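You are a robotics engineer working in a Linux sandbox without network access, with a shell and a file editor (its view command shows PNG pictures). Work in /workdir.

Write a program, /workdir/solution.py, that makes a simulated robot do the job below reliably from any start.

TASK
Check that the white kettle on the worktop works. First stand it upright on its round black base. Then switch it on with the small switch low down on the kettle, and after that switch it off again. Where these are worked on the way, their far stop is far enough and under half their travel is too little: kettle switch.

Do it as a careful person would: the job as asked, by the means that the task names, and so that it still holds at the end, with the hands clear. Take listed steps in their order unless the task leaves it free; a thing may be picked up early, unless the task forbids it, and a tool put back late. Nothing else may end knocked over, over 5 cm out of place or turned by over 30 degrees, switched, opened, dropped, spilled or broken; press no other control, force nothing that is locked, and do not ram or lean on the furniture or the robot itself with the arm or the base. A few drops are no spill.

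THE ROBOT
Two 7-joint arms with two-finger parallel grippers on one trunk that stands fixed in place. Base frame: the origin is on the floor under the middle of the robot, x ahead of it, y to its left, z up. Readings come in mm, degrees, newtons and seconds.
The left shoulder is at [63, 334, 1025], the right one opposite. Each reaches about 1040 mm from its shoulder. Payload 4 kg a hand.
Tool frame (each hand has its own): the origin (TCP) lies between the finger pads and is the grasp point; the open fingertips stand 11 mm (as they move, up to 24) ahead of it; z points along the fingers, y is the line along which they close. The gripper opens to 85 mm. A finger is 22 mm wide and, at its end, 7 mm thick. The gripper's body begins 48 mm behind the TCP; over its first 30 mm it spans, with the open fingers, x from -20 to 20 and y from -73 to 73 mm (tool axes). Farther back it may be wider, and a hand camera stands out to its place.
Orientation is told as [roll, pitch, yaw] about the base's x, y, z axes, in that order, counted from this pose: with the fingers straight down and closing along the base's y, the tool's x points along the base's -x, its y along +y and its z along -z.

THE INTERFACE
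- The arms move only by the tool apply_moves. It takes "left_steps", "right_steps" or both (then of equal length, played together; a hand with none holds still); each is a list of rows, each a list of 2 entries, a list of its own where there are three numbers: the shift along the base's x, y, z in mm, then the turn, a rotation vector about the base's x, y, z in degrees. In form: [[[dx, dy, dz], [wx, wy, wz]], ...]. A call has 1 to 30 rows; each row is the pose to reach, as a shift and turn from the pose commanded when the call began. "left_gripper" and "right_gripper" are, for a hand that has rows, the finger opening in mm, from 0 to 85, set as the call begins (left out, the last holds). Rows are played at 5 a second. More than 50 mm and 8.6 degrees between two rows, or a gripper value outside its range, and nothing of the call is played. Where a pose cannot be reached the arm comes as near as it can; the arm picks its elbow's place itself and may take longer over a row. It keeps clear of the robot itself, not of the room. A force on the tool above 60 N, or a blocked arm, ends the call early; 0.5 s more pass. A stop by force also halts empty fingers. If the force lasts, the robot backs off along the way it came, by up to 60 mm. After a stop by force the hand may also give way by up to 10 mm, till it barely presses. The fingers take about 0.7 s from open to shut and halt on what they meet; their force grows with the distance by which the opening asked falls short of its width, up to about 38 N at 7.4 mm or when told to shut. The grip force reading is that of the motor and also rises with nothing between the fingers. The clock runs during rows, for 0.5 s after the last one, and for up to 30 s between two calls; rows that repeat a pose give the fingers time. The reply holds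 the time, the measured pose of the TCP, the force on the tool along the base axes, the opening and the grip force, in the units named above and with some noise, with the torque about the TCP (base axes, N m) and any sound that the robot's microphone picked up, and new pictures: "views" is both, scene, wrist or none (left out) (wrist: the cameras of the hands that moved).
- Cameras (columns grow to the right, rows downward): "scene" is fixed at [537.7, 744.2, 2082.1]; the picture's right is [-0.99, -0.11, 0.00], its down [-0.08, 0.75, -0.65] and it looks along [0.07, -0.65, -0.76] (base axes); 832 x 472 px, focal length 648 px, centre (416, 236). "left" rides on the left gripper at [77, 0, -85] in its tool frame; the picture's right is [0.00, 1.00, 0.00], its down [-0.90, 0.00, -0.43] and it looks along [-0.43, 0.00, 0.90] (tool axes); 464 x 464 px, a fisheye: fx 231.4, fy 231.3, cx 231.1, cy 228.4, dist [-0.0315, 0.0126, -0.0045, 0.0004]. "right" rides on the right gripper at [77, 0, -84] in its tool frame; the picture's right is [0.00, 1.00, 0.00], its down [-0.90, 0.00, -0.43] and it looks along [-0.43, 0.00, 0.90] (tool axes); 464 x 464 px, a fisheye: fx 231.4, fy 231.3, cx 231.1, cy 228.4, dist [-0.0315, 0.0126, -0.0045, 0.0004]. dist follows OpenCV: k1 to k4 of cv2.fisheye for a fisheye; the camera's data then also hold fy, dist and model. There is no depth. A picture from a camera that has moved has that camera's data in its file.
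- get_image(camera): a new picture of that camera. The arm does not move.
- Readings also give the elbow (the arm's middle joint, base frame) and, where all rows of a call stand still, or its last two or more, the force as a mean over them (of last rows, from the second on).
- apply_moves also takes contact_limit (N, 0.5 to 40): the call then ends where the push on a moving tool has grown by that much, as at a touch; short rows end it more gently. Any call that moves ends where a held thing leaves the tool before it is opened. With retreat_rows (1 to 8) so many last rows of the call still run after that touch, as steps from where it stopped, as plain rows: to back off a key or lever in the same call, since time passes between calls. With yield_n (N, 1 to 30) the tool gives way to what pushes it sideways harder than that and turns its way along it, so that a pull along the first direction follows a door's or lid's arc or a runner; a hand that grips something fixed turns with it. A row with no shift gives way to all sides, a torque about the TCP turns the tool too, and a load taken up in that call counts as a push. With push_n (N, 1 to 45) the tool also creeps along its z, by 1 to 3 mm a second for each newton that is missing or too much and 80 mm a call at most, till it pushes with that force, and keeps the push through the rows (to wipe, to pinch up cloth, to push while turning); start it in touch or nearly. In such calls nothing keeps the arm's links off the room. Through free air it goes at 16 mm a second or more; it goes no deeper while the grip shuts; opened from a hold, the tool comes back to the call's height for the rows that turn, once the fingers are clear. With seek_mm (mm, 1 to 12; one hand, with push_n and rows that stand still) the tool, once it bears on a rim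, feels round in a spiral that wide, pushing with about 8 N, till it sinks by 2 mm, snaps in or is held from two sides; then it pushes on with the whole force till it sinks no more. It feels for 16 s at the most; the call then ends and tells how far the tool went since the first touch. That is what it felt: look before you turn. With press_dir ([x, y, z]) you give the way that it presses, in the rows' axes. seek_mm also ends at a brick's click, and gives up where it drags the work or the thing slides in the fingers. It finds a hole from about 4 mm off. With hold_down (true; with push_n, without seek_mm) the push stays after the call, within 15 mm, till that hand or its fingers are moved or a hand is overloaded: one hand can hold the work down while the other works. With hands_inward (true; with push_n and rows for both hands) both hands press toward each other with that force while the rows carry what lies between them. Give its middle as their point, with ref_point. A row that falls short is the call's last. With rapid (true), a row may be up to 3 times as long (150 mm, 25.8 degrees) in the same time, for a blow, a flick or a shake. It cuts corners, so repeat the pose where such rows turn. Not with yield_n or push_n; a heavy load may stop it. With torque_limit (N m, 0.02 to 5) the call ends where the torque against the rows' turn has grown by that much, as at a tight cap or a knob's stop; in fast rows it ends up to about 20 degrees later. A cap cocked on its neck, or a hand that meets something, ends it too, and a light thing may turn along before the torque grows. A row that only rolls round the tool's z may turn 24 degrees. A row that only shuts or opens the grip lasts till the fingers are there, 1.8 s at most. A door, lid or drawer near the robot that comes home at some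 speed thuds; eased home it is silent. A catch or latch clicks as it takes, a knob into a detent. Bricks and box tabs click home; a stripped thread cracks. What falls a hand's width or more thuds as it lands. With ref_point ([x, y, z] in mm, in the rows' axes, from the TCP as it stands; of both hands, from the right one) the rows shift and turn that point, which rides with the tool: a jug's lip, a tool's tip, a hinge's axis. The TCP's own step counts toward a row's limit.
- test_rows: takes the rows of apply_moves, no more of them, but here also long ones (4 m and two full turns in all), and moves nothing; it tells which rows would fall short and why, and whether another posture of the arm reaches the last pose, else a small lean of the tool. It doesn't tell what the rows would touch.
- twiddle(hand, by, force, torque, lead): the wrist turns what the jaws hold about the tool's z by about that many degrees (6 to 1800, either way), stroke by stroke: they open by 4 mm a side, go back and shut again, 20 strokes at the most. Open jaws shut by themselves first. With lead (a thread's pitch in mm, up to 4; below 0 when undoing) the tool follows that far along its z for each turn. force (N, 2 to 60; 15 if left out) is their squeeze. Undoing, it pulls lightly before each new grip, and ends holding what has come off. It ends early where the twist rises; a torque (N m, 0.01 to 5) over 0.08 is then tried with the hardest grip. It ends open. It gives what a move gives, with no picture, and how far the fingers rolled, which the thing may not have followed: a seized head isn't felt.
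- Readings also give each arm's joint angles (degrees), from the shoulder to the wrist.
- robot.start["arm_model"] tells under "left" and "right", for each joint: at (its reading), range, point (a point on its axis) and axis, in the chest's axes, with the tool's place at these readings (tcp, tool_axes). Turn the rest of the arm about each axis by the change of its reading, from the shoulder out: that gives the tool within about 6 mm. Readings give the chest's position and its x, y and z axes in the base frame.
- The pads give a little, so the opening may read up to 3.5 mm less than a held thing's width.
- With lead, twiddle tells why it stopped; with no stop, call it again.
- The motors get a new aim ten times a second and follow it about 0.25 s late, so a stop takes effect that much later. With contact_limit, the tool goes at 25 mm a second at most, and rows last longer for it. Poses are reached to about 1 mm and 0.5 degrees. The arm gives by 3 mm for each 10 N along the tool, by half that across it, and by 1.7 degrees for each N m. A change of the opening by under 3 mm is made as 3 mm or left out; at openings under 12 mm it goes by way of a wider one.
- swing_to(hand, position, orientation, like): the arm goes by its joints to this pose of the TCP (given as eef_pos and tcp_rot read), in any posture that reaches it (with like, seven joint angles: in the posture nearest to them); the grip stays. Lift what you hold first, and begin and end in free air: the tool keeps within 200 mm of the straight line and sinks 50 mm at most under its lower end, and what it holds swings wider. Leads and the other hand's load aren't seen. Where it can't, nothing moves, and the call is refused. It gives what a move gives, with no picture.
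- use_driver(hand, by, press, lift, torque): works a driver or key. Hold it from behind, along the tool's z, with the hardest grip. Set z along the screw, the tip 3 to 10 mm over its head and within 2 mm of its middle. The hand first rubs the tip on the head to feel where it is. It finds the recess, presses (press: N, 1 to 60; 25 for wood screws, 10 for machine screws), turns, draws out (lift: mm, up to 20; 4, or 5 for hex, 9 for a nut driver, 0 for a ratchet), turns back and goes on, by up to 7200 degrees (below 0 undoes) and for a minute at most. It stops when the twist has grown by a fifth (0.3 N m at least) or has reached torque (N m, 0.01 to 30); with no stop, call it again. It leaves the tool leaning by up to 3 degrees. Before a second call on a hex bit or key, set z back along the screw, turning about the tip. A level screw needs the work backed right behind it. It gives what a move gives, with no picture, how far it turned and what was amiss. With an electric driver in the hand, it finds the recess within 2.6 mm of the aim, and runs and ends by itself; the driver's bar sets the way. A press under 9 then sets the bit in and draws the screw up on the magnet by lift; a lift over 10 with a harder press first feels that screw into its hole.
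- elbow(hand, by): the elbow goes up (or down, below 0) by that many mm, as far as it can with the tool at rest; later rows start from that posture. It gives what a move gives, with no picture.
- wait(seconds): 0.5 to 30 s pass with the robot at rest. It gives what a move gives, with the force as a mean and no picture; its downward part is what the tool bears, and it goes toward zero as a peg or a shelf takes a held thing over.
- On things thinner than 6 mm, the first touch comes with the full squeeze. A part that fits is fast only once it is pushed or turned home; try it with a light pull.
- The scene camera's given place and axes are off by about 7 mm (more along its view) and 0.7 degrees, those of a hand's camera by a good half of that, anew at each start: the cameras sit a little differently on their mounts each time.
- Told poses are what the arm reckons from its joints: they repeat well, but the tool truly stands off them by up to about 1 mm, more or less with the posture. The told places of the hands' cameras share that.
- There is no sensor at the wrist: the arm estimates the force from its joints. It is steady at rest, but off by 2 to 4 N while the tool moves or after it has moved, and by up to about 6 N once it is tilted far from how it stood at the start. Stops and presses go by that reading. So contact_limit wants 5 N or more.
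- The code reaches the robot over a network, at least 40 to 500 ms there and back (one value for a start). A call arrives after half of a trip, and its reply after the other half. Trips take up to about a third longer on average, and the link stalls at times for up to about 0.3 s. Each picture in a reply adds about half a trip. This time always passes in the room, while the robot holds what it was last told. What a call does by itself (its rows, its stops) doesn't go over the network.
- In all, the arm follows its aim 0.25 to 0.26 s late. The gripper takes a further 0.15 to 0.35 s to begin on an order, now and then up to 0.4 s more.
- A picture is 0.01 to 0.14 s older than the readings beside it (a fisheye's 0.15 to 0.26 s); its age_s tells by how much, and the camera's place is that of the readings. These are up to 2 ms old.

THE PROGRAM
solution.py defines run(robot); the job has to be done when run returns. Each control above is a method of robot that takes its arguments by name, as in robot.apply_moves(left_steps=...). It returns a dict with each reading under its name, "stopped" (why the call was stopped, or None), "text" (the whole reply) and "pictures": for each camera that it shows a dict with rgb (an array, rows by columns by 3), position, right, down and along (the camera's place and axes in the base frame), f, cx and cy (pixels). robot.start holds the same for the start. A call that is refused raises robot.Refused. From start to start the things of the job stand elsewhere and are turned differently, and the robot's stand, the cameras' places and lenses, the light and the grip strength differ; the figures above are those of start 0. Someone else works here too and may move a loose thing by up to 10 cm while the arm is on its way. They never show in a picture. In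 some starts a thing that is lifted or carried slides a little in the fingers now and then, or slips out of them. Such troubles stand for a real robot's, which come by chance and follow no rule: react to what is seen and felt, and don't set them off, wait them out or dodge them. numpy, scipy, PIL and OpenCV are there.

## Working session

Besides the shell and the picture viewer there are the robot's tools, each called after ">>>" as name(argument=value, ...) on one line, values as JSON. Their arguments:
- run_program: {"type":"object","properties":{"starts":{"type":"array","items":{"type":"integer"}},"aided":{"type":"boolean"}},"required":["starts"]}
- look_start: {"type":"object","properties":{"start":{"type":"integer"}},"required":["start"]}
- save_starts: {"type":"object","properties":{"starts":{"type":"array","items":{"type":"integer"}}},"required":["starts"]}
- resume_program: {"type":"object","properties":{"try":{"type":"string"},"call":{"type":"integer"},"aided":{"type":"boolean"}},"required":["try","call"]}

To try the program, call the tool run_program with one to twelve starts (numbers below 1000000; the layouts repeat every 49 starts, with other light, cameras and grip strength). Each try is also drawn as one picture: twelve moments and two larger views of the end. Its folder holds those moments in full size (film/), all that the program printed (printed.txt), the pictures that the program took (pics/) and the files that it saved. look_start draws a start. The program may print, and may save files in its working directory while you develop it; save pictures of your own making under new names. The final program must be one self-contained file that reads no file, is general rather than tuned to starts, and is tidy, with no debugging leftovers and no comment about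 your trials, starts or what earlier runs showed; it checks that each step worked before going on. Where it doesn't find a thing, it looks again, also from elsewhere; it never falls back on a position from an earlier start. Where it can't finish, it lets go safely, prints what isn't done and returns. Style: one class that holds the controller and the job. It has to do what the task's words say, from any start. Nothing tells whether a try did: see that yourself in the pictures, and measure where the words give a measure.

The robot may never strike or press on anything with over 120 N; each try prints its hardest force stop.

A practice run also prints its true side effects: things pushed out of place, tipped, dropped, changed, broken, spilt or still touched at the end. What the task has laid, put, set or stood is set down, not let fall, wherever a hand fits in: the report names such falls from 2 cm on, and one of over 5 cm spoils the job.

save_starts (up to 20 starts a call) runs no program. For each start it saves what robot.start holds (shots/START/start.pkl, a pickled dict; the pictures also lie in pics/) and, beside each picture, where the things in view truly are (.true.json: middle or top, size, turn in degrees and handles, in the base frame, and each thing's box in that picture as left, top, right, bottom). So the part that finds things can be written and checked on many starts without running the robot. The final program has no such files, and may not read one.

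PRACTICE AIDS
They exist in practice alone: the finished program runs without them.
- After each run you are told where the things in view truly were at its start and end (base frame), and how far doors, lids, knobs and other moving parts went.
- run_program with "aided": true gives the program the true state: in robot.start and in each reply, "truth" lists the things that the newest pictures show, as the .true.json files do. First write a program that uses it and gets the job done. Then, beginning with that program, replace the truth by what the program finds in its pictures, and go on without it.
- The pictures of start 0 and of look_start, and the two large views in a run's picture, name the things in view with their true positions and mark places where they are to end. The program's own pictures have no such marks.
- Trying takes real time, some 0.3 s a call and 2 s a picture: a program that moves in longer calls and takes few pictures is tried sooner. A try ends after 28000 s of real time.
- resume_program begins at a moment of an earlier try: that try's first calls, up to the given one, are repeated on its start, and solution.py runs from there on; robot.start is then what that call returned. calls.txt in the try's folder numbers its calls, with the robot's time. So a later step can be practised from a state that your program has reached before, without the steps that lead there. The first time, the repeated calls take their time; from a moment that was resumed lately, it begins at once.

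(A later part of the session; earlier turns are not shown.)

```bash
cd /workdir; cat src/plan.py
```

```text
# ---------------------------------------------------------------- planning

OPEN = 50.
HIGH = WORKTOP + 380.
CARRY_HEIGHT = 38.
CARRY_GRASP = shift(88, 0, 153) @ aim(180, 0)
WRIST_STRENGTH = 0.92
SAG = -1.
MARGINS = ((12., 20.), (6., 10.), (2., 4.))
OPEN_HAND = hand_balls(OPEN)


def turning_grasps():
    """Pinches on the handle's top bar from all sides that the kettle leaves free, the firmest first."""
    r, dip, lean, roll = np.array([(r, dip, lean, roll) for r in (88, 96, 104) for dip in range(0, 131, 10)
                                   for lean in range(-90, 91, 15) for roll in (0, 180)]).T
    grasps = shift(r, 0, 179) @ turn('x', lean) @ aim(180, dip) @ turn('z', roll)
    room = np.min([clearance({'kettle': shift()}, grasps @ shift(z=-back), OPEN_HAND) for back in (0, 15, 30, 45)], 0)
    shut = hand_balls(2 * HANDLE_RADIUS)
    room = np.minimum(room, (can_distance(place(grasps, shut[:, :3]), 0, 79, 203, 0.092) - shut[:, 3]).min(-1) + 2)
    order = np.argsort(abs(lean) / 15 - np.minimum(room, 10))
    return grasps[order[room[order] > 3]]


TURNING_GRASPS = turning_grasps()


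def switch_grasp(angle, dip):
    """A pinch on the sides of the paddle when it stands at that angle."""
    return switch_frame(angle) @ shift(44, 0, 0) @ aim(180, dip) @ shift(z=-10)


def way_up(hand, T):
    """Poses from T up to a safe height, with the whole arm tipping about its shoulder."""
    arm = T[:3, 3] - SHOULDER[hand]
    rise = np.arcsin(np.clip(np.array([arm[2], HIGH - SHOULDER[hand][2]]) / np.linalg.norm(arm), -1, 1))
    angle = max(np.degrees(rise[1] - rise[0]), 1)
    steps = np.linspace(0, angle, int(np.radians(angle) * np.linalg.norm(arm) / 30) + 2)[:, None]
    return shift(*SHOULDER[hand]) @ spin(steps * unit(np.cross(arm, UP))) @ shift(*-SHOULDER[hand]) @ T


def way_out(hand, grasp, back=45.):
    """Poses from a grasp back along the fingers and then up."""
    clear = grasp @ shift(z=-back)
    return np.concatenate([route([grasp, clear], 15), way_up(hand, clear)[1:]])


def posture_rooms(hand, joints, things, loaded):
    """For joint angles along a path, how much they keep from their limits, from the things and from overload.

    One wrist joint alone cannot hold the kettle out level, so its axis has to be askew to the load.
    """
    tool, elbow, wrist, axes = arm_pose(hand, joints)
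    room = joint_room(joints)
    load = abs(axes[..., 4:6, :] @ np.cross(UP, tool[..., :3, 2])[..., None]).max((-1, -2))
    room = np.where(loaded, np.minimum(room, 100 * (WRIST_STRENGTH - load)), room).min(1)
    room[abs(np.diff(joints[..., 4:], axis=1)).max((1, 2), initial=0) > 40] = -50
    if room.max() > 0:
        links = distance(without(things, 'base'), link_points(hand, elbow, wrist)[..., 2:, :]).min((1, 2))
        room = np.minimum(room, links - LINK_RADIUS - 10)
    return room


def posture_for(hand, path, things, loaded=False, need=None):
    """The joint angles to begin a path with, and the room that they leave along it.

    The elbow is taken to keep its swing. Where that comes near the needed room, the way that it drifts is worked out.
    """
    joints = solve_arm(hand, path[None], POSTURES[:, :1, None], POSTURES[:, 1:])[0]
    room = posture_rooms(hand, joints, things, loaded)
    if need is not None and room.max() > need - 3:
        joints = track_arm(hand, joints[:, 0], path)
        room = posture_rooms(hand, joints, things, loaded)
    inward = np.maximum(POSTURES[:, 0] * np.sign(SHOULDER[hand][1]), 0)
    liking = -0.06 * abs(POSTURES[:, 0]) - 0.1 * inward - 0.01 * abs(joints[:, 0, 4:]).sum(1)
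    best = np.argmax(np.minimum(room, 25) + liking + 100 * (room > (need or 0)))
    return joints[best, 0], room[best]


def hand_is_clear(path, things, margin):
    """Whether the open hand keeps off everything but the kettle, which it may come close to."""
    near = {name: things[name] for name in ('worktop', 'base')}
    return (clearance(without(things, 'kettle', *near), path, OPEN_HAND).min() > margin[1]
            and clearance(near, path, OPEN_HAND).min() > 4)


def way_is_clear(way, things, margin):
    """Whether a way out of a grasp is free."""
    return hand_is_clear(way, things, margin) and clearance({'kettle': things['kettle']}, way[2:], OPEN_HAND).min() > 3


def kettle_is_clear(path, things, margin):
    """For each pose of a path, whether the kettle has come that far freely. It may leave a tight place."""
    clear = np.ones(len(path), bool)
    for name, pose in without(things, 'kettle', 'worktop').items():
        room = clearance({name: pose}, path, KETTLE_BALLS)
        clear &= room > min(2 if name in ('base', 'wall') else margin, room[0] - 2)
    return np.cumprod(clear).astype(bool)


def plan_switch(things, margin, roughly=False):
    """The hand, and its dip, with the most room to work the switch."""
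    best = None
    for hand in HANDS:
        for dip in (46, 40, 53):
            stroke = things['kettle'] @ switch_grasp(np.linspace(0, SWITCH_TRAVEL + 4, 4), dip)
            way = way_out(hand, stroke[0])
            path = np.concatenate([way[::-1], stroke[1:]])
            joints, room = posture_for(hand, path, things, need=None if roughly else margin[0])
            merit = min(room, 35) + min(clearance(without(things, 'kettle', 'base', 'worktop'), path, OPEN_HAND).min(), 60) / 3
            merit -= abs(dip - 46)
            if room > margin[0] and (not best or merit > best['merit']) and hand_is_clear(path, things, margin):
                if way_is_clear(way, things, margin):
                    best = {'hand': hand, 'dip': dip, 'path': path, 'joints': joints, 'merit': merit}
    return best


def seat_of(base, yaw):
    """The kettle's pose on the base."""
    return base @ shift(z=SEAT) @ turn('z', yaw - yaw_of(base))


def good_seats(things, margin):
    """For each hand, the poses on the base where it can leave the kettle with its switch in reach, the best first."""
    seats = {hand: [] for hand in HANDS}
    for yaw in range(0, 360, 10):
        seat = seat_of(things['base'], yaw)
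        there = {**things, 'kettle': seat}
        ways = {hand: way_out(hand, seat @ CARRY_GRASP) for hand in HANDS}
        rooms = {hand: posture_for(hand, ways[hand], there, np.arange(len(ways[hand])) < 1)[1] for hand in HANDS}
        if max(rooms.values()) < margin[0]:
            continue
        if clearance(without(things, 'kettle', 'base', 'worktop', 'wall'), seat, KETTLE_BALLS) < margin[1]:
            continue
        switch = plan_switch(there, margin, roughly=True)
        for hand in HANDS:
            if switch and rooms[hand] > margin[0] and way_is_clear(ways[hand], there, margin):
                seats[hand].append((min(rooms[hand], 30) + switch['merit'], seat))
    return {hand: [seat for _, seat in sorted(found, key=lambda item: -item[0])] for hand, found in seats.items()}


def carry_routes(start, seat, inward):
    """Level routes of the kettle to above a seat. None leads outward, toward the worktop's edge."""
    begin = standing(*start[:2, 3], yaw_of(start), CARRY_HEIGHT)
    end = standing(*seat[:2, 3], yaw_of(seat), CARRY_HEIGHT)
    yield route([begin, end])
    moved, turned = offset(begin, end)
    for aside in (0, 50, -50, 100, -100, 160, -160):
        for share, turned_share in ((0.5, 0.5), (0.6, 0), (0.4, 1), (0.2, 0), (0.8, 1), (0.9, 0), (0.1, 1)):
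            detour = share * moved + aside * unit(np.cross(UP, moved))
            if detour @ inward > min(0, moved @ inward):
                yield route([begin, shift(*detour) @ begin @ spin(turned_share * turned), end])


def plan_carry(hand, things, seats, margin):
    """A way for that hand to take the kettle by the handle and carry it to one of the seats."""
    kettle, around = things['kettle'], without(things, 'kettle')
    way_in = way_out(hand, kettle @ CARRY_GRASP)[::-1]
    if posture_for(hand, way_in[::-1], things, np.arange(len(way_in)) < 1)[1] < margin[0]:
        return None
    if not way_is_clear(way_in[::-1], things, margin):
        return None
    for seat in seats:
        way_off = way_out(hand, seat @ CARRY_GRASP)
        for poses in carry_routes(kettle, seat, things['wall'][:3, 0]):
            if kettle_is_clear(poses, without(things, 'base'), margin[1]).all() and hand_is_clear(poses @ CARRY_GRASP, things, margin):
                path = np.concatenate([way_in, poses @ CARRY_GRASP, way_off])
                step = np.arange(len(path)) - len(way_in)
                joints, room = posture_for(hand, path, around, (step >= -1) & (step <= len(poses)), margin[0])
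                if room > margin[0]:
                    return {'hand': hand, 'grasp': CARRY_GRASP, 'path': path, 'joints': joints, 'route': poses,
                            'merit': min(room, 30) - 0.3 * len(poses)}
                break
    return None


def plan_stroke(things, angle, margin):
    """A pinch with which one hand can turn the kettle about its own axis by that angle."""
    poses = things['kettle'] @ turn('z', np.linspace(0, angle, int(abs(angle) / 6) + 2))
    strokes = poses @ TURNING_GRASPS[:, None]
    rooms = {hand: joint_room(solve_arm(hand, strokes[None], POSTURES[:, :1, None, None], POSTURES[:, 1:, None])[0]).min(2).max(0)
             for hand in HANDS}
    for i, grasp in enumerate(TURNING_GRASPS):
        for hand in HANDS:
            if rooms[hand][i] < margin[0] or not hand_is_clear(strokes[i], things, margin):
                continue
            way_in, way_off = way_out(hand, strokes[i, 0]), way_out(hand, strokes[i, -1])
            path = np.concatenate([way_in[::-1], strokes[i, 1:], way_off[1:]])
            joints, room = posture_for(hand, path, without(things, 'kettle'), need=margin[0])
            if room > margin[0] and way_is_clear(way_in, things, margin):
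                if way_is_clear(way_off, {**things, 'kettle': poses[-1]}, margin):
                    return {'hand': hand, 'grasp': grasp, 'path': path, 'joints': joints, 'turn': angle}
    return None


def plan_turn(things, seats, margin):
    """A turn of the kettle where it stands, to a yaw from which it can be carried, or toward one."""
    goals = []
    for way in (10, -10):
        poses = things['kettle'] @ turn('z', way * np.arange(28))
        for step in range(1, kettle_is_clear(poses, things, margin[1] / 2).sum()):
            if any(plan_carry(hand, {**things, 'kettle': poses[step]}, seats[hand], margin) for hand in HANDS):
                further = step + 1 < len(poses) and kettle_is_clear(poses[:step + 2], things, margin[1] / 2).all()
                goals.append((way * step, way * further))
                break
    goals.sort(key=lambda goal: abs(goal[0]))
    angles = [angle + spare for angle, spare in goals] + [angle for angle, spare in goals if spare]
    angles += [angle * share for share in (0.6, 0.35) for angle, _ in goals if abs(angle) > 40]
    return next(filter(None, (plan_stroke(things, angle, margin) for angle in angles)), None)


def plan_next(things):
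    """The next thing to do to bring the kettle to its base: a carry, or else a turn."""
    for margin in MARGINS:
        seats = good_seats(things, margin)
        carries = [plan for plan in (plan_carry(hand, things, seats[hand], margin) for hand in HANDS) if plan]
        plan = max(carries, key=lambda plan: plan['merit']) if carries else plan_turn(things, seats, margin)
        if plan:
            plan['margin'] = margin
            return plan
    return None


def room_of(things):
    """The fixed surroundings. The toaster stands square to the wall, some way in front of it."""
    facing = turn('z', yaw_of(things['toaster']) if 'toaster' in things else 0.)
    behind = {'toaster': 215, 'base': 95, 'kettle': 140}
    depths = [things[name][:3, 3] @ facing[:3, 0] + behind[name] for name in behind if name in things]
    return {'wall': facing @ shift(max(depths, default=900.)), 'worktop': standing(0, 0), 'mast': shift(20)}


def arm_balls(hand, tool, elbow, gap):
    """Spheres that cover a whole arm."""
    links = link_points(hand, elbow, place(tool, np.array([(0, 0, -WRIST_TO_TCP)]))[..., 0, :], 8)
    balls = hand_balls(gap)
    centres = np.concatenate([place(tool, balls[:, :3]), links], -2)
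    radii = np.append(balls[:, 3], [LINK_RADIUS] * links.shape[-2])
    return np.concatenate([centres, np.broadcast_to(radii[:, None], centres.shape[:-1] + (1,))], -1)


def arm_room(balls, things, other_arm):
    """How far arms, given as spheres, keep from the things and from the other arm."""
    other_arm = other_arm[other_arm[:, 3] > 20]
    apart = np.linalg.norm(balls[..., None, :3] - other_arm[:, :3], axis=-1) - other_arm[:, 3] - 15
    return (np.minimum(distance(things, balls[..., :3]), apart.min(-1)) - balls[..., 3]).min(-1)


def swing_legs(hand, joints):
    """Cuts a straight way in joint angles into legs along which the tool keeps near a straight line."""
    points = arm_pose(hand, joints)[0][:, :3, 3]

    def straight(first, last):
        leg = points[first:last + 1]
        return (tube_distance(leg, [leg[0], leg[-1] + 0.01], 0).max() < 140
                and leg[:, 2].min() > min(leg[0, 2], leg[-1, 2]) - 30)

    ends = [0]
    while ends[-1] < len(joints) - 1:
        ends.append(next(last for last in range(len(joints) - 1, ends[-1], -1) if straight(ends[-1], last)))
    return list(joints[ends[1:]])


def plan_swings(hand, start, goal, things, other_arm, chance, direct=True):
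    """Postures through which an arm gets from one posture to another through free air, or None."""
    def room(joints):
        return arm_room(arm_balls(hand, *arm_pose(hand, joints)[:2], 85), things, other_arm)

    def free(a, b):
        joints = np.linspace(a, b, int(abs(b - a).max() / 6) + 2)
        return joints if room(joints).min() > need else None

    need = min(35, room(np.array([start, goal])).min() - 3)
    way = free(start, goal) if direct else None
    if way is not None:
        return swing_legs(hand, way)
    options = []
    for attempt in range(150):
        via = start + chance.uniform(0, 1, 7) * (goal - start) + chance.normal(0, 1, 7) * (15, 12, 15, 15, 15, 40, 15)
        if joint_room(via) > 8 and -25 < via[1] < 80 and abs(via).max() < 170 and room(via) > need:
            ways = free(start, via), free(via, goal)
            if all(way is not None for way in ways):
                options.append(swing_legs(hand, ways[0]) + swing_legs(hand, ways[1]))
        if len(options) > 3:
            break
    return min(options, key=len, default=None)


def lookouts(hand, target, things, other_arm):
    """Postures from which a hand sees the target and is out of the other arm's way, the best first."""
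    side = np.sign(SHOULDER[hand][1])
    spots = np.array([(x, side * y, z) for x in (470, 390, 310, 230) for y in (290, 170, 420, 550) for z in (HIGH, HIGH + 90)])
    bearings = np.degrees(np.arctan2(target[1] - spots[:, 1], target[0] - spots[:, 0]))
    poses = shift(*spots.T) @ aim(bearings, np.array([40, 55])[:, None])
    joints, elbows, _ = solve_arm(hand, poses, np.zeros((2, 1, 1, 1)), np.array([1, -1])[:, None, None])
    rooms = arm_room(arm_balls(hand, poses, elbows[0], 85), things, other_arm)
    merit = np.minimum(rooms, 80) + np.minimum(joint_room(joints), 25) - 0.04 * np.linalg.norm(spots - target, axis=1)
    merit -= 12 * (abs(spots[:, 1]) < 200) + 0.05 * abs(joints[..., 4]) + 100 * (joint_room(joints) < 6) + 100 * (joints[..., 1] < -25)
    return joints.reshape(-1, 7)[np.argsort(-merit.ravel())[:4]]
```

```bash
cd /workdir; cat src/job.py
```

```text
# ---------------------------------------------------------------- the job

class KettleCheck:
    """Drives the robot through the job. A step that goes wrong raises RuntimeError and is begun anew."""

    def __init__(self, robot):
        self.robot = robot
        self.state = dict(robot.start)
        self.chance = np.random.default_rng(0)
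        self.calibration = fresh_calibration()
        self.things, self.room, self.views = {}, {}, []
        self.switch = 0.
        self.clicks = 0
        self.holder, self.in_hand = None, None
        self.low = set()
        self.left_to_do = ['stand the kettle on its base', 'switch it on', 'switch it off']

    # ------------------------------------------------------------ readings and moves

    def call(self, control, **arguments):
        reply = getattr(self.robot, control)(**arguments)
        self.state.update(reply)
        self.clicks += any('heard' in row and 'click' in row for row in reply['text'].splitlines())
        return reply

    def reading(self, hand, name):
        return np.array(self.state[f'{hand}_{name}'])

    def tool(self, hand):
        T = shift(*self.reading(hand, 'eef_pos'))
        T[:3, :3] = Rotation.from_euler('xyz', self.reading(hand, 'tcp_rot'), degrees=True).as_matrix() @ TOOL_DOWN
        return T

    def arm(self, hand):
        return arm_balls(hand, self.tool(hand), self.reading(hand, 'elbow'), self.reading(hand, 'finger_gap'))

    def world(self):
        return {**self.things, **self.room}

    def follow(self, hand, poses, step=32., **options):
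        """Moves the tool through the poses. Tells whether it got through without being stopped."""
        poses = route([self.tool(hand), *poses], step, 6.5)[1:]
        for first in range(0, len(poses), 30):
            rows = [np.array(offset(self.tool(hand), pose)).tolist() for pose in poses[first:first + 30]]
            if self.call('apply_moves', **{hand + '_steps': rows}, **options)['stopped']:
                return False
        return True

    def reach(self, hand, poses, **options):
        """Moves the empty hand through the poses, and makes sure that it has arrived."""
        arrived = self.follow(hand, poses, **options)
        if not arrived or np.linalg.norm(offset(self.tool(hand), poses[-1])) > 6:
            raise RuntimeError(f'the {hand} hand did not get where it was sent')

    def grip(self, hand, gap):
        self.call('apply_moves', **{hand + '_steps': [[[0, 0, 0], [0, 0, 0]]] * 3, hand + '_gripper': gap})
        return float(self.reading(hand, 'finger_gap'))

    def pinch(self, hand, width, what):
        if abs(self.grip(hand, 0) - width) > 4:
            raise RuntimeError(f'the fingers did not close on {what}')

    def swing(self, hand, goal, pose=None):
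        """Takes an arm through free air to a posture."""
        for attempt in range(4):
            start = self.reading(hand, 'joint angles')
            if abs(start - goal).max() < 3:
                return
            legs = plan_swings(hand, start, goal, self.world(), self.arm(OTHER[hand]), self.chance, attempt == 0)
            try:
                for joints in legs or ():
                    T = pose if pose is not None and joints is legs[-1] else arm_pose(hand, joints)[0]
                    if self.call('swing_to', hand=hand, position=T[:3, 3].tolist(), orientation=told_angles(T),
                                 like=joints.tolist())['stopped']:
                        raise RuntimeError(f'the {hand} arm was stopped on its way')
                if legs:
                    return
            except self.robot.Refused:
                continue
        raise RuntimeError(f'the {hand} arm finds no free way')

    def park(self, hand, keep_off, choice=0):
        """Takes an arm to a place from where it sees the things and keeps off the given spheres."""
        seen = [self.things[name][:3, 3] for name in ('kettle', 'base') if name in self.things]
        target = np.mean(seen, 0) if seen else np.array([750., 0., WORKTOP])
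        keep_off = np.concatenate([keep_off, self.arm(OTHER[hand])])
        postures = lookouts(hand, target, self.world(), keep_off)
        self.swing(hand, postures[choice % len(postures)])
        if self.reading(hand, 'finger_gap') < 84:
            self.grip(hand, 85)

    def stage(self, plan):
        """Clears the other arm out of a plan's way and takes its hand to where its path begins."""
        hand, path = plan['hand'], plan['path'][::2]
        swept = arm_balls(hand, path, solve_arm(hand, path, 0, 1)[1], OPEN).reshape(-1, 4)
        if arm_room(self.arm(OTHER[hand]), {}, swept) < 50 or OTHER[hand] in self.off_post:
            self.park(OTHER[hand], swept)
            self.off_post.discard(OTHER[hand])
        self.off_post.add(hand)
        self.swing(hand, plan['joints'], plan['path'][0])

    def withdraw(self, hand):
        """Lets go, and takes the hand out of the things by the way with the most room."""
        if self.reading(hand, 'finger_gap') < OPEN - 5:
            self.grip(hand, OPEN)
        ways = [way_out(hand, self.tool(hand), back) for back in (45, 70, 20, 0)]
        rooms = [min(clearance(self.world(), way[2:], OPEN_HAND).min(initial=5), 3) for way in ways]
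        self.follow(hand, ways[np.argmax(rooms)][1:], contact_limit=25)
        self.low.discard(hand)

    # ------------------------------------------------------------ looking

    def take_views(self, pictures):
        body = np.concatenate([self.arm(hand) for hand in HANDS] + [SHOULDER_BALLS])
        self.views = [make_view(camera, picture, self.calibration['mounts'][CAMERAS.index(camera)], body)
                      for camera, picture in pictures.items()]
        for view in self.views:
            if view['camera'] in HANDS and self.reading(view['camera'], 'finger_gap') > 84:
                view['open hand'] = self.tool(view['camera'])

    def freedom(self):
        """How freely the kettle and the base may sit. What stands level on the worktop keeps to that."""
        freedom = {name: LOOSE[name] for name in LOOSE if name in self.things}
        if 'kettle' in freedom and not self.holder:
            kettle = self.things['kettle']
            if abs(kettle[2, 3] - WORKTOP) < 6 and tilt_of(kettle) < 2.5:
                self.things['kettle'], freedom['kettle'] = standing(*kettle[:2, 3], yaw_of(kettle)), (1.5, 0.7)
        return freedom

    def track(self, slack):
        """Brings the kettle and the base up to date with the views. Gives the quality of their fits."""
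        freedom = self.freedom()
        things, calibration, quality = fit(self.views, self.things, self.calibration, freedom, self.switch)
        for name in LOOSE:
            if quality.get(name, 0) < GOOD_FIT and not (name == 'kettle' and self.holder):
                pose, found = find(self.views, name, self.things, self.calibration, slack)
                if found > max(quality.get(name, 0) + 0.05, 0.4):
                    self.things[name] = pose
                    freedom = self.freedom()
                    things, calibration, quality = fit(self.views, self.things, self.calibration, freedom, self.switch)
        self.things.update({name: things[name] for name in quality if quality[name] > FAIR_FIT})
        if quality and min(quality.values()) > FAIR_FIT:
            self.calibration = calibration
        return quality

    def spot_obstacles(self, slack, afresh):
        for name in ('toaster', 'mug'):
            old = None if afresh else self.things.get(name)
            area = WORK_AREA if old is None else old[:2, 3:] + (-290, 290)
            (pose, score), = search(self.views, name, without(self.things, name, 'base'), slack, area)
            if score > 0.24 and (old is None or np.linalg.norm(pose[:2, 3] - old[:2, 3]) > 15):
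                self.things[name] = pose

    def look(self, afresh=False):
        """Takes a picture with each camera and finds the things in them."""
        self.take_views({camera: self.call('get_image', camera=camera)['pictures'][camera] for camera in CAMERAS})
        if self.holder:
            self.things['kettle'] = self.tool(self.holder) @ self.in_hand
        slack = {'scene': 10 if afresh else 5, 'left': 5, 'right': 5}
        quality = self.track(slack)
        self.spot_obstacles(slack, afresh)
        if quality.get('kettle', 0) < FAIR_FIT:
            raise RuntimeError('the kettle is not to be seen')
        if self.holder:
            self.in_hand = np.linalg.inv(self.tool(self.holder)) @ self.things['kettle']
        return quality

    def glance(self):
        """Finds what the pictures of the start show, so that the arms can move."""
        self.take_views(self.state['pictures'])
        slack = {'scene': 15, 'left': 5, 'right': 5}
        self.track(slack)
        self.spot_obstacles(slack, True)
        self.room = room_of(self.things)

    def survey(self):
        """Looks from the hands' lookouts, and from other ones until the kettle and the base are found."""
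        for choice in range(4):
            for hand in HANDS:
                self.park(hand, np.zeros((0, 4)), choice)
            self.off_post = set()
            try:
                if self.look(afresh=True).get('base', 0) > FAIR_FIT:
                    self.room = room_of(self.things)
                    return
            except RuntimeError:
                continue
        raise RuntimeError('the kettle and its base were not both found')

    def has_moved(self, before, limit=12.):
        """Whether any of the things stands clearly elsewhere than before."""
        moves = {name: offset(before[name], self.things[name]) for name in before}
        return (np.linalg.norm(moves['kettle'][1]) > 5 or len(before) < len(self.things)
                or any(np.linalg.norm(moved) > limit for moved, _ in moves.values()))

    def approach(self, plan, grasp):
        """Brings the open fingers round a part of the kettle. Gives up where things have moved since the plan."""
        hand, planned = plan['hand'], dict(self.things)
        self.stage(plan)
        self.look()
        if self.has_moved(planned):
            return False
        self.low.add(hand)
        self.reach(hand, way_up(hand, self.things['kettle'] @ grasp @ shift(z=-45))[::-1],
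                   contact_limit=10, **{hand + '_gripper': OPEN})
        self.look()
        if self.has_moved(planned):
            self.withdraw(hand)
            return False
        self.enter(hand, grasp)
        return True

    def enter(self, hand, grasp):
        target = self.things['kettle'] @ grasp
        self.reach(hand, [target @ shift(z=-40), target], contact_limit=10)

    # ------------------------------------------------------------ standing the kettle on its base

    def is_seated(self):
        kettle = np.linalg.inv(self.things['base']) @ self.things['kettle']
        return np.hypot(*kettle[:2, 3]) < 8 and abs(kettle[2, 3] - SEAT) < 3.5 and tilt_of(self.things['kettle']) < 2.5

    def turn_kettle(self, plan):
        hand = plan['hand']
        self.pinch(hand, 2 * HANDLE_RADIUS, 'the handle')
        axis = shift(*self.things['kettle'][:3, 3])
        turns = axis @ turn('z', np.linspace(0, plan['turn'], int(abs(plan['turn']) / 4) + 2)[1:]) @ np.linalg.inv(axis)
        begun = self.tool(hand)
        self.follow(hand, turns @ begun, contact_limit=20)
        self.things['kettle'] = self.tool(hand) @ np.linalg.inv(begun) @ self.things['kettle']
        self.withdraw(hand)

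    def hang(self, hand, poses, **options):
        """Moves the held kettle through the poses, and makes sure that it is still held."""
        arrived = self.follow(hand, poses @ np.linalg.inv(self.in_hand), 16., **options)
        if self.reading(hand, 'finger_gap') < 2 * HANDLE_RADIUS - 7:
            self.things['kettle'] = self.tool(hand) @ self.in_hand
            self.holder = None
            raise RuntimeError('the kettle slipped out of the fingers')
        return arrived

    def carry_kettle(self, plan):
        hand = plan['hand']
        self.pinch(hand, 2 * HANDLE_RADIUS, 'the handle')
        self.holder = hand
        self.in_hand = np.linalg.inv(self.tool(hand)) @ self.things['kettle']
        self.in_hand = turn('y', SAG) @ self.in_hand
        poses, base = plan['route'], self.things['base']
        self.hang(hand, line(self.things['kettle'], poses[0], 8))
        while True:
            self.look()
            if np.linalg.norm(offset(base, self.things['base'])[0]) > 12:
                raise RuntimeError('the base has been moved')
            if len(poses) <= 1:
                break
            self.hang(hand, poses[1:8])
            poses = poses[7:]
        self.seat_kettle(hand, yaw_of(plan['route'][-1]))

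    def seat_kettle(self, hand, yaw):
        for _ in range(4):
            above = shift(z=CARRY_HEIGHT - SEAT - 6) @ seat_of(self.things['base'], yaw)
            moved, turned = offset(self.things['kettle'], above)
            if np.linalg.norm(moved[:2]) < 1.5 and np.linalg.norm(turned[:2]) < 1.2:
                break
            self.hang(hand, above[None])
            self.look()
        self.set_down()

    def set_down(self):
        """Lowers the held kettle until it stands, and lets go."""
        hand, self.holder = self.holder, None
        self.follow(hand, [shift(z=-CARRY_HEIGHT - 25) @ self.tool(hand)], 3., contact_limit=8)
        self.things['kettle'] = self.tool(hand) @ self.in_hand
        self.withdraw(hand)

    def stand_kettle(self):
        for _ in range(8):
            if self.is_seated():
                return
            plan = plan_next(self.world())
            if not plan:
                raise RuntimeError('the hands cannot reach the kettle so as to take it to its base')
            if self.approach(plan, plan['grasp']):
                (self.turn_kettle if 'turn' in plan else self.carry_kettle)(plan)
                self.look()
        raise RuntimeError('the kettle does not stand on its base')

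    # ------------------------------------------------------------ the switch

    def read_switch(self):
        """Looks which way the switch stands."""
        self.look()
        on, off = (switch_match(self.views, self.things, angle) for angle in (SWITCH_TRAVEL, 0.))
        self.switch = SWITCH_TRAVEL if on > off else 0.

    def flip(self, hand, dip, goal):
        """Pinches the paddle, which lies between the fingers, and turns it about its pivot."""
        self.pinch(hand, 25.5, 'the switch')
        pivot, clicks = self.things['kettle'] @ switch_frame(0), self.clicks
        way, force = np.sign(goal - self.switch), self.reading(hand, 'wrist_force')
        for angle in (4, 4, 3, 3, 2, 2, 2):
            self.follow(hand, [pivot @ turn('y', way * angle) @ np.linalg.inv(pivot) @ self.tool(hand)])
            if self.clicks > clicks or way * (self.reading(hand, 'wrist_force') - force)[2] > 12:
                break
        self.grip(hand, OPEN)
        self.follow(hand, [self.things['kettle'] @ switch_grasp(goal, dip) @ shift(z=-45)])
        self.switch = goal
        self.read_switch()
        if self.switch != goal:
            raise RuntimeError('the switch did not flip')

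    def work_switch(self):
        plan = next(filter(None, (plan_switch(self.world(), margin) for margin in MARGINS)), None)
        if not plan:
            raise RuntimeError('the switch is out of reach')
        hand, dip = plan['hand'], plan['dip']
        if not self.approach(plan, switch_grasp(self.switch, dip)):
            return
        if not self.switch:
            self.flip(hand, dip, SWITCH_TRAVEL)
            self.left_to_do = ['switch it off']
            self.enter(hand, switch_grasp(self.switch, dip))
        self.flip(hand, dip, 0.)
        self.withdraw(hand)
        self.look()
        self.left_to_do = [] if self.is_seated() else ['stand the kettle on its base']

    # ------------------------------------------------------------ the whole job

    def let_go(self):
        if self.holder:
            self.set_down()
        for hand in list(self.low):
            self.withdraw(hand)

    def run(self):
        self.off_post = set()
        self.glance()
        lost = True
        for _ in range(8):
            try:
                if lost:
                    self.survey()
                lost = False
                self.stand_kettle()
                self.work_switch()
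                if not self.left_to_do:
                    print('The kettle stands on its base and has been switched on and off.')
                    return
            except (RuntimeError, self.robot.Refused) as trouble:
                print('Setback:', trouble)
                self.let_go()
                lost = True
        print('Not done:', ', '.join(self.left_to_do))


def run(robot):
    KettleCheck(robot).run()
```

```bash
cd /workdir; cat src/see.py
```

```text
# ---------------------------------------------------------------- what the things look like

DARK, LIGHT, PLAIN, UNKNOWN = range(4)
CAMERAS = ('scene', 'left', 'right')
MOUNT_SPREAD = np.array([[5, 5, 10, .45, .45, .45, .15]] + [[3, 3, 5, .3, .3, .3, .15]] * 2)
VIEW_SPREAD = np.array([.7, .7, .7, .08, .08, .08])
GRID_STEP = 5.
WORK_AREA = ((50., 1300.), (-950., 1150.))
FAIR_FIT, GOOD_FIT = 0.5, 0.68
LOOSE = {'kettle': (6., 3.), 'base': (2., 2.)}


def ring(radius, z, x=0., count=48):
    angle = np.radians(np.arange(count) * 360 / count)
    return np.stack([x + radius * np.cos(angle), radius * np.sin(angle), np.full(count, z)], -1)


def block(xs, ys, zs):
    return np.array([(x, y, z) for x in xs for y in ys for z in zs], float)


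def kettle_pieces(switch):
    """Convex pieces (tone, corner points) of the kettle, with its switch at that angle."""
    lid = np.concatenate([ring(59, 195), ring(58, 200), ring(30, 205.6)])
    lid[:, 0] = np.maximum(lid[:, 0], -41.8)
    hinge = switch_frame(switch)
    gauge = np.concatenate([block([75], (-13, 13), [35]), block([65], (-13, 13), [150])])
    pieces = [(DARK, np.concatenate([ring(77.6, 1), ring(77.6, 16)])),
              (LIGHT, np.concatenate([ring(78.8, 16), ring(61, 195)])),
              (UNKNOWN, np.array([(-80, 0, 197), (-38, 48, 197), (-38, -48, 197), (-55, 0, 185)], float)),
              (DARK, lid),
              (DARK, np.concatenate([ring(11.5, z, -12.8, 16) for z in (218.4, 224.4)])),
              (UNKNOWN, block((55, 66), (-20, 20), (194, 201))),
              (UNKNOWN, place(turn('z', -110), gauge)),
              (DARK, place(hinge, block((25, 54), (-12.6, 12.6), (-2.3, 1)))),
              (UNKNOWN, place(hinge, block((4, 20), (-5, 5), (-3, 3))))]
    sin, cos = np.sin(np.radians(np.linspace(0, 90, 5))), np.cos(np.radians(np.linspace(0, 90, 5)))
    spine_x = np.concatenate([[66], 96.2 + 25.7 * sin, 93.5 + 33 * cos, [78]])
    spine_z = np.concatenate([[178.7], 153 + 25.7 * cos, 73.4 - 33 * sin, [40.4]])
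    heading = [90, 90, 112.5, 135, 157.5, 178, 180, 202.5, 225, 247.5, 270, 270]
    hoops = place(shift(spine_x, 0, spine_z) @ turn('y', heading), ring(1, 0, count=20) * [11, 11.4, 1])
    return pieces + [(DARK, np.concatenate(pair)) for pair in zip(hoops, hoops[1:])]


def pieces_of(name, switch):
    if name == 'kettle':
        return kettle_pieces(switch)
    if name == 'base':
        return [(DARK, np.concatenate([ring(90.1, 1), ring(90.1, 21.6)]))]
    if name == 'mug':
        return [(UNKNOWN, np.concatenate([ring(46, 0, count=12), ring(46, 98, count=12)]))]
    return [(PLAIN, block((-135, 135), (-85, 85), (0, 190)))]


def marks(points, weight, kind):
    """Marks (x, y, z, weight, kind). The kind is a tint, or the bearing from an edge's dark side to its light side."""
    kinds = np.broadcast_to(kind, len(points))
    return [(*point, weight / len(points), kind) for point, kind in zip(points, kinds)]


def rim_marks(radius, z, weight):
    return marks(ring(radius, z, count=24), weight, np.arange(24) * 15.)


def bar_marks(xs, y, half_width, z, weight, bearing=0.):
    """Both long edges of a dark bar."""
    sides = [(side, block(np.linspace(*xs, 5), [y + side * half_width], [z])) for side in (1, -1)]
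    return [mark for side, points in sides for mark in marks(place(turn('z', bearing), points), weight / 2, bearing + 90. * side)]


def template(name):
    """The yaws to try, the marks that do not turn with the thing and those that do."""
    if name == 'kettle':
        return (np.arange(0, 360, 7.5), rim_marks(59, 198, .5) + marks(ring(48, 198, count=8), .15, 'dark')
                + marks(ring(76, 198, count=8), -.15, 'dark'),
                bar_marks((76, 116), 0, 11, 178, .3) + bar_marks((102, 122), 0, 13, 22, .1, SWITCH_BEARING))
    if name == 'base':
        return [0], (rim_marks(92, 11, .5) + marks(ring(72, 16, count=16), .5, 'dark')
                     + marks(ring(112, 11, count=16), -.4, 'dark')), []
    if name == 'mug':
        walls = [mark for z in (10, 35, 60) for mark in marks(ring(30, z, count=8), .33, 'green')]
        return (np.arange(0, 360, 15), walls + marks(ring(58, 35, count=12), -.5, 'green'),
                marks(block((58, 64, 70), [0], [60]), .2, 'green') + marks(block((58, 70), (-18, 18), [60]), -.4, 'green'))
    slots = [mark for y in (-28, 28) for mark in bar_marks((-65, 65), y, 16, 190, .3)]
    ends = [mark for side in (1, -1) for mark in marks(block([84 * side], (-35, -21, 21, 35), [190]), .1, 90. - 90 * side)]
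    return np.arange(-90, 90, 5), [], (slots + ends + marks(block((-60, 0, 60), (-28, 28), [190]), .2, 'dark')
                                      + marks(block((-60, 0, 60), (-70, 70), [190]), -.2, 'dark'))


# ---------------------------------------------------------------- pictures

def pixels(view, p):
    """Where points of the camera's frame appear in the picture."""
    lens = view['lens']
    if lens.get('model') != 'fisheye':
        return p[..., :2] / np.maximum(p[..., 2:], 1) * lens['f'] + (lens['cx'], lens['cy'])
    off = np.linalg.norm(p[..., :2], axis=-1, keepdims=True) + 1e-9
    angle = np.minimum(np.arctan2(off, p[..., 2:]), 1.6)
    angle = angle * np.polyval(list(lens['dist'])[::-1] + [1], angle ** 2)
    return p[..., :2] / off * angle * (lens['f'], lens['fy']) + (lens['cx'], lens['cy'])


def sample(image, spots, outside=0, smooth=True):
    flat = spots.reshape(len(spots), -1, 2).astype(np.float32)
    values = cv2.remap(image, flat, None, cv2.INTER_LINEAR if smooth else cv2.INTER_NEAREST,
                       borderMode=cv2.BORDER_CONSTANT, borderValue=outside)
    return values.reshape(spots.shape[:-1])


def nudged(T, change):
    return T @ shift(*change[:3]) @ spin(change[3:6])


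def make_view(camera, picture, mount, robot_balls):
    """A picture with its camera's pose, its tints and a mask of where the robot hides nothing."""
    told = np.eye(4)
    told[:3] = np.array([picture[key] for key in ('right', 'down', 'along', 'position')]).T
    told[:3, :3] = Rotation.from_matrix(told[:3, :3]).as_matrix()
    rgb = picture['rgb'].astype(np.float32)
    view = {'camera': camera, 'lens': picture, 'told': told, 'pose': nudged(told, mount),
            'gray': cv2.GaussianBlur(rgb.mean(2), (0, 0), 0.6)}
    free = np.ones(rgb.shape[:2], np.uint8)
    if picture.get('model') == 'fisheye':
        free = cv2.circle(0 * free, (int(picture['cx']), int(picture['cy'])), int(1.04 * picture['f']), 1, -1)
        free[int(picture['cy'] + 0.54 * picture['fy']):] = 0
    for centre, radius in zip(local(view['pose'], robot_balls[:, :3]), robot_balls[:, 3] + 3):
        distance = np.linalg.norm(centre)
        if centre[2] > 0 and distance > radius + 15:
            across = unit(np.cross(centre, (0.1, 1, 0)))
            rim = ring(radius * distance / np.sqrt(distance ** 2 - radius ** 2), 0, count=12)
            rim = centre + rim[:, :1] * across + rim[:, 1:2] * np.cross(unit(centre), across)
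            cv2.fillPoly(free, [np.clip(pixels(view, rim), -3000, 3000).round().astype(np.int32)], 0)
    view['free'] = free = cv2.morphologyEx(free, cv2.MORPH_OPEN, np.ones((13, 13)))
    view['level'] = level = np.percentile(view['gray'][free > 0], 60) if free.any() else 255.
    soft = cv2.GaussianBlur(rgb, (0, 0), 1.)
    green = (soft[..., 1] - np.maximum(soft[..., 0], soft[..., 2])) / (soft[..., 1] + 20)
    view['green'] = np.clip((green - 0.08) / 0.1, 0, 1)
    view['dark'] = np.clip((0.7 - view['gray'] / level) / 0.3, 0, 1) * (1 - view['green'])
    return view


def outline(view, corners):
    """Points along the outline of a convex piece, in order, some pixels apart."""
    p = local(view['pose'], corners)
    axis = unit(p.mean(0))
    if axis[2] < 0.25 or (p @ axis).min() < 15:
        return None
    across = unit(np.cross((0, 1, 0), axis))
    flat = p @ np.stack([across, np.cross(axis, across)], -1) / (p @ axis)[:, None]
    order = cv2.convexHull((flat * 1000).astype(np.float32), returnPoints=False).ravel()
    order = np.append(order, order[0])
    run = np.append(0, np.cumsum(np.linalg.norm(np.diff(pixels(view, p[order]), axis=0), axis=1)))
    spots = np.linspace(0, run[-1], int(np.clip(run[-1] / 1.5, 8, 400)), endpoint=False)
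    return np.stack([np.interp(spots, run, corners[order, k]) for k in range(3)], -1)


def paint(view, things, switch=0.):
    """Draws the things' pieces from far to near. Gives the picture of piece numbers and the pieces."""
    pieces = [(name, tone, place(pose, corners)) for name, pose in things.items()
              for tone, corners in pieces_of(name, switch)]
    pieces.sort(key=lambda piece: -np.linalg.norm(piece[2].mean(0) - view['pose'][:3, 3]))
    numbers = np.zeros(view['gray'].shape, np.uint8)
    drawn = [(None, PLAIN, None)]
    for name, tone, corners in pieces:
        edge = outline(view, corners)
        if edge is not None:
            polygon = np.clip(pixels(view, local(view['pose'], edge)), -3000, 3000)
            cv2.fillPoly(numbers, [(polygon * 8).round().astype(np.int32)], len(drawn), shift=3)
            drawn.append((name, tone, edge))
    return numbers, drawn


def model_edges(view, things, switch):
    """Where dark should meet light: the thing, the point and the way to the light side in the picture."""
    numbers, drawn = paint(view, things, switch)
    tones = np.where(view['free'], np.array([piece[1] for piece in drawn], np.uint8)[numbers], np.uint8(UNKNOWN))
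    names, points, normals = [], [np.zeros((0, 3))], [np.zeros((0, 2))]
    for number, (name, tone, edge) in enumerate(drawn):
        if tone not in (DARK, LIGHT):
            continue
        spots = pixels(view, local(view['pose'], edge))
        along = unit(np.roll(spots, -1, 0) - np.roll(spots, 1, 0))
        outward = along[:, ::-1] * (1, -1)
        probes = spots[:, None] + np.array([-3.5, -1.5, 2, 4])[:, None] * outward[:, None]
        seen = sample(tones, probes, UNKNOWN, False)
        beyond = (seen[:, 2:] == DARK) if tone == LIGHT else (seen[:, 2:] == LIGHT) | (seen[:, 2:] == PLAIN)
        good = (sample(numbers, probes, 0, False)[:, 1] == number) & (seen[:, :2] == tone).all(1) & beyond.all(1)
        good &= (np.arange(len(good)) % 2 == 0) & ((along * np.roll(along, 1, 0)).sum(1) > 0.9)
        names += [name] * good.sum()
        points.append(edge[good])
        normals.append(outward[good] * (1 if tone == DARK else -1))
    return np.array(names, str), np.concatenate(points), np.concatenate(normals)


def find_edges(view, spots, normals, reach):
    """How far along each normal a step from dark to light lies, and how clear it is."""
    steps = np.arange(-reach - 3, reach + 3.1, 0.5)
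    sideways = normals[:, None, None, ::-1] * (1, -1) * np.array([-1., 0, 1])[:, None]
    profile = sample(view['gray'], spots[:, None, None] + steps[:, None, None] * normals[:, None, None] + sideways).mean(2)
    slope = (profile[:, 8:-4] - profile[:, 4:-8])
    inner, outer = profile[:, 1:-11], profile[:, 11:-1]
    clear = np.clip((outer - inner) / (outer + 0.1 * view['level']), 0, 1)
    steps = steps[6:-6]
    peak = np.zeros(slope.shape, bool)
    peak[:, 1:-1] = (slope[:, 1:-1] >= slope[:, :-2]) & (slope[:, 1:-1] > slope[:, 2:]) & (slope[:, 1:-1] > 0.04 * view['level'])
    merit = peak * clear * np.sqrt(np.maximum(slope, 0)) * np.exp(-0.5 * (steps / reach) ** 2)
    best, rows = np.clip(merit.argmax(1), 1, len(steps) - 2), np.arange(len(spots))
    before, at, after = (slope[rows, best + k] for k in (-1, 0, 1))
    fine = np.clip(0.25 * (after - before) / np.maximum(2 * at - before - after, 1e-3), -0.25, 0.25)
    return steps[best] + fine, np.clip((clear[rows, best] - 0.15) / 0.2, 0, 1) * peak[rows, best]


def plane_maps(view, free, xs, ys, z):
    """What a view shows on a level plane: its tints, its edges by bearing, and where it sees at all."""
    spots = pixels(view, local(view['pose'], np.stack(np.broadcast_arrays(xs[:, None], ys, WORKTOP + z), -1)))
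    seen = sample(free, spots, 0, False).astype(np.float32)
    along_x, along_y = np.gradient(cv2.GaussianBlur(np.log(sample(view['gray'], spots) + 0.05 * view['level']), (0, 0), 0.7))
    steep = np.hypot(along_x, along_y) + 1e-6
    return {'seen': seen, 'dark': seen * sample(view['dark'], spots), 'green': seen * sample(view['green'], spots),
            'edge': seen * np.clip((steep - 0.03) / 0.1, 0, 1), 'x': along_x / steep, 'y': along_y / steep}


def search(views, name, known, slack, area=WORK_AREA, count=1):
    """The likeliest poses of a thing on the worktop, each with its score from 0 to 1."""
    yaws, fixed, turning = template(name)
    xs, ys = (np.arange(low, high, GRID_STEP) for low, high in area)
    border = 30

    def response(planes, chosen, yaw, seen=False):
        score = np.zeros((len(xs) - 2 * border, len(ys) - 2 * border), np.float32)
        cos, sin = np.cos(np.radians(yaw)), np.sin(np.radians(yaw))
        for x, y, z, weight, kind in chosen:
            maps = planes[z]
            kind = 'seen' if seen else kind if isinstance(kind, str) else round((kind + yaw) / 15) % 24
            if kind not in maps:
                facing = maps['x'] * np.float32(np.cos(kind * np.pi / 12)) + maps['y'] * np.float32(np.sin(kind * np.pi / 12))
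                maps[kind] = maps['edge'] * np.clip(facing * 4 - 3, 0, 1)
            i, j = border + round((x * cos - y * sin) / GRID_STEP), border + round((x * sin + y * cos) / GRID_STEP)
            score += float(max(weight, 0) if seen else weight) * maps[kind][i:i + score.shape[0], j:j + score.shape[1]]
        return score

    total, coverage = 0., 0.
    for view in views:
        free = view['free'] * (paint(view, known)[0] == 0)
        planes = {z: plane_maps(view, free, xs, ys, z) for z in {mark[2] for mark in fixed + turning}}
        still = response(planes, fixed, 0)
        near = np.ones((2 * round(slack[view['camera']] / GRID_STEP) + 1,) * 2)
        scores = (still + response(planes, turning, yaw) for yaw in yaws)
        total = total + np.array([0.8 * cv2.dilate(score, near) + 0.2 * score for score in scores])
        coverage = coverage + response(planes, fixed + turning, 0, seen=True)
    total = total / (coverage + 1.5)
    found = []
    for _ in range(count):
        k, i, j = np.unravel_index(total.argmax(), total.shape)
        found.append((standing(xs[i + border], ys[j + border], yaws[k]), float(total[k, i, j])))
        total[:, max(i - 10, 0):i + 11, max(j - 10, 0):j + 11] = -1
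    return found


OWN_EDGES = np.array([[(-11, 42.5, -18), (-11, 42.6, 7)], [(-8, 42.5, 11), (8, 42.6, 11)],
                      [(19.5, 23.6, -55.4), (19.5, 32, -46)], [(14, 7.5, -50.5), (14, 11.5, -50.5)]], float)


def own_edges(view):
    """Points on the outline of the open hand in its own camera, and the way to the light side."""
    points, normals = [np.zeros((0, 3))], [np.zeros((0, 2))]
    for side in (1, -1) if 'open hand' in view else ():
        for ends in OWN_EDGES * (1, side, 1):
            points.append(place(view['open hand'], np.linspace(*ends, 6)))
            along = unit(np.gradient(pixels(view, local(view['pose'], points[-1])), axis=0))
            normals.append(along[:, ::-1] * (side, -side))
    return np.concatenate(points), np.concatenate(normals)


def edge_errors(view, things, switch, reach, bloom):
    """How far the edges in a picture lie from the model's, and how that changes with the poses."""
    names, points, normals = model_edges(view, things, switch)
    own_points, own_normals = own_edges(view)
    names = np.append(names, ['hand'] * len(own_points))
    points, normals = np.concatenate([points, own_points]), np.concatenate([normals, own_normals])
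    if not len(points):
        return None
    p = local(view['pose'], points)
    spots = pixels(view, p)
    error, clear = find_edges(view, spots, normals, reach)
    slope = np.stack([((pixels(view, p + 0.1 * step) - spots) * normals).sum(1) * 10 for step in np.eye(3)], -1)
    return {'names': names, 'error': error - bloom, 'clear': clear, 'points': points,
            'spread': np.hypot(0.6, 0.6 * np.linalg.norm(slope, axis=1)),
            'by camera': -np.column_stack([slope, np.radians(np.cross(p, slope))]),
            'by point': slope @ view['pose'][:3, :3].T}


def refine(views, things, calibration, freedom, switch=0., reaches=(12, 8, 5, 3)):
    """Fits the poses of the things named in freedom, and the cameras' mounts, to the edges in the views.

    freedom gives the spread of each thing's height and tilt. Returns the things, the calibration and,
    for each thing, the share of its edges that were found.
    """
    things, first = dict(things), dict(things)
    mounts, trust = calibration['mounts'].copy(), calibration['trust']
    slips = np.zeros((len(views), 6))
    slot = {name: 21 + slips.size + 6 * i for i, name in enumerate(freedom)}
    size = 21 + slips.size + 6 * len(slot)
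    prior = np.zeros((size, size))
    prior[:21, :21] = trust
    spreads = [VIEW_SPREAD] * len(views) + [(30, 30, rise, tilt, tilt, 0.1 if name == 'base' else 15)
                                            for name, (rise, tilt) in freedom.items()]
    prior[21:, 21:] = np.diag(np.concatenate(spreads) ** -2.)
    for reach in reaches:
        rows, found = [np.zeros((0, size))], []
        for i, view in enumerate(views):
            camera = CAMERAS.index(view['camera'])
            view['pose'] = nudged(view['told'], mounts[camera, :6] + slips[i])
            edges = edge_errors(view, things, switch, reach, mounts[camera, 6])
            if edges is None:
                continue
            J = np.zeros((len(edges['error']), size))
            J[:, 7 * camera:7 * camera + 6], J[:, 7 * camera + 6] = edges['by camera'], 1
            on_hand = edges['names'] == 'hand'
            J[~on_hand, 21 + 6 * i:27 + 6 * i] = edges['by camera'][~on_hand]
            for name, at in slot.items():
                mine = edges['names'] == name
                lever, slope = edges['points'][mine] - things[name][:3, 3], edges['by point'][mine]
                J[mine, at:at + 6] = np.column_stack([slope, np.radians(np.cross(lever, slope))])
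            rows.append(J)
            found.append(edges)
        if not found:
            return things, calibration, dict.fromkeys(slot, 0.)
        J = np.concatenate(rows)
        names, error, clear, spread = (np.concatenate([edges[key] for edges in found]) for key in ('names', 'error', 'clear', 'spread'))
        drift = np.concatenate([(mounts - calibration['mounts']).ravel(), slips.ravel()] +
                               [np.concatenate(offset(first[name], things[name])) for name in slot])
        step = np.zeros(size)
        for scale in np.geomspace(reach / 2, max(reach / 6, 0.7), 8):
            weight = 0.5 * clear / spread ** 2 / (1 + ((error - J @ step) / (spread * scale * 1.5)) ** 2) ** 2
            information = prior + J.T @ (weight[:, None] * J)
            step = np.linalg.solve(information, J.T @ (weight * error) - prior @ drift)
        mounts += step[:21].reshape(3, 7)
        slips += step[21:21 + slips.size].reshape(-1, 6)
        for name, at in slot.items():
            moved = spin(step[at + 3:at + 6]) @ things[name]
            moved[:3, 3] = things[name][:3, 3] + step[at:at + 3]
            things[name] = moved
    matched = clear * (abs(error - J @ step) < 1.5 * spread)
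    quality = {name: matched[names == name].sum() / ((names == name).sum() + 10) for name in slot}
    learnt = np.linalg.inv(np.linalg.inv(information)[:21, :21])
    trust = 0.85 * learnt + 0.15 * np.diag(MOUNT_SPREAD.ravel() ** -2.)
    return things, {'mounts': mounts, 'trust': trust}, quality


def fresh_calibration():
    return {'mounts': np.zeros((3, 7)), 'trust': np.diag(MOUNT_SPREAD.ravel() ** -2.)}


def fit(views, things, calibration, freedom, switch):
    """Refines until the poses have come to rest."""
    for _ in range(3):
        before = things
        things, learnt, quality = refine(views, before, calibration, freedom, switch)
        if all(np.linalg.norm(offset(before[name], things[name])) < 4 for name in freedom):
            break
    return things, learnt, quality


def find(views, name, things, calibration, slack):
    """Looks all over the worktop for the kettle or the base. Gives its pose and the quality of the fit."""
    others = without(things, name)
    known = without(others, 'base')

    def best_of(poses):
        best = (None, 0.)
        for pose in poses:
            fitted, _, quality = fit(views, {**others, name: pose}, calibration, {name: LOOSE[name]}, 0.)
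            best = max(best, (fitted[name], quality[name]), key=lambda item: item[1])
            if best[1] > GOOD_FIT:
                break
        return best

    pose, quality = best_of(pose for pose, _ in search(views, name, known, slack, count=5))
    if name == 'kettle' and 0.2 < quality < GOOD_FIT:
        return best_of(standing(*pose[:2, 3], yaw_of(pose) + yaw, pose[2, 3] - WORKTOP) for yaw in range(0, 360, 20))
    return pose, quality


def switch_match(views, things, angle):
    """The share of the paddle's edges that show where they would with the switch at that angle."""
    found, sought = 0., 5.
    for view in views:
        edges = edge_errors(view, things, angle, 3, 0.)
        if edges:
            on_paddle = box_distance(local(things['kettle'] @ switch_frame(angle), edges['points']), (40, 0, 0), (15, 13, 3)) < 0.5
            found += (edges['clear'] * np.exp(-0.5 * (edges['error'] / edges['spread']) ** 2))[on_paddle].sum()
            sought += on_paddle.sum()
    return found / sought
```

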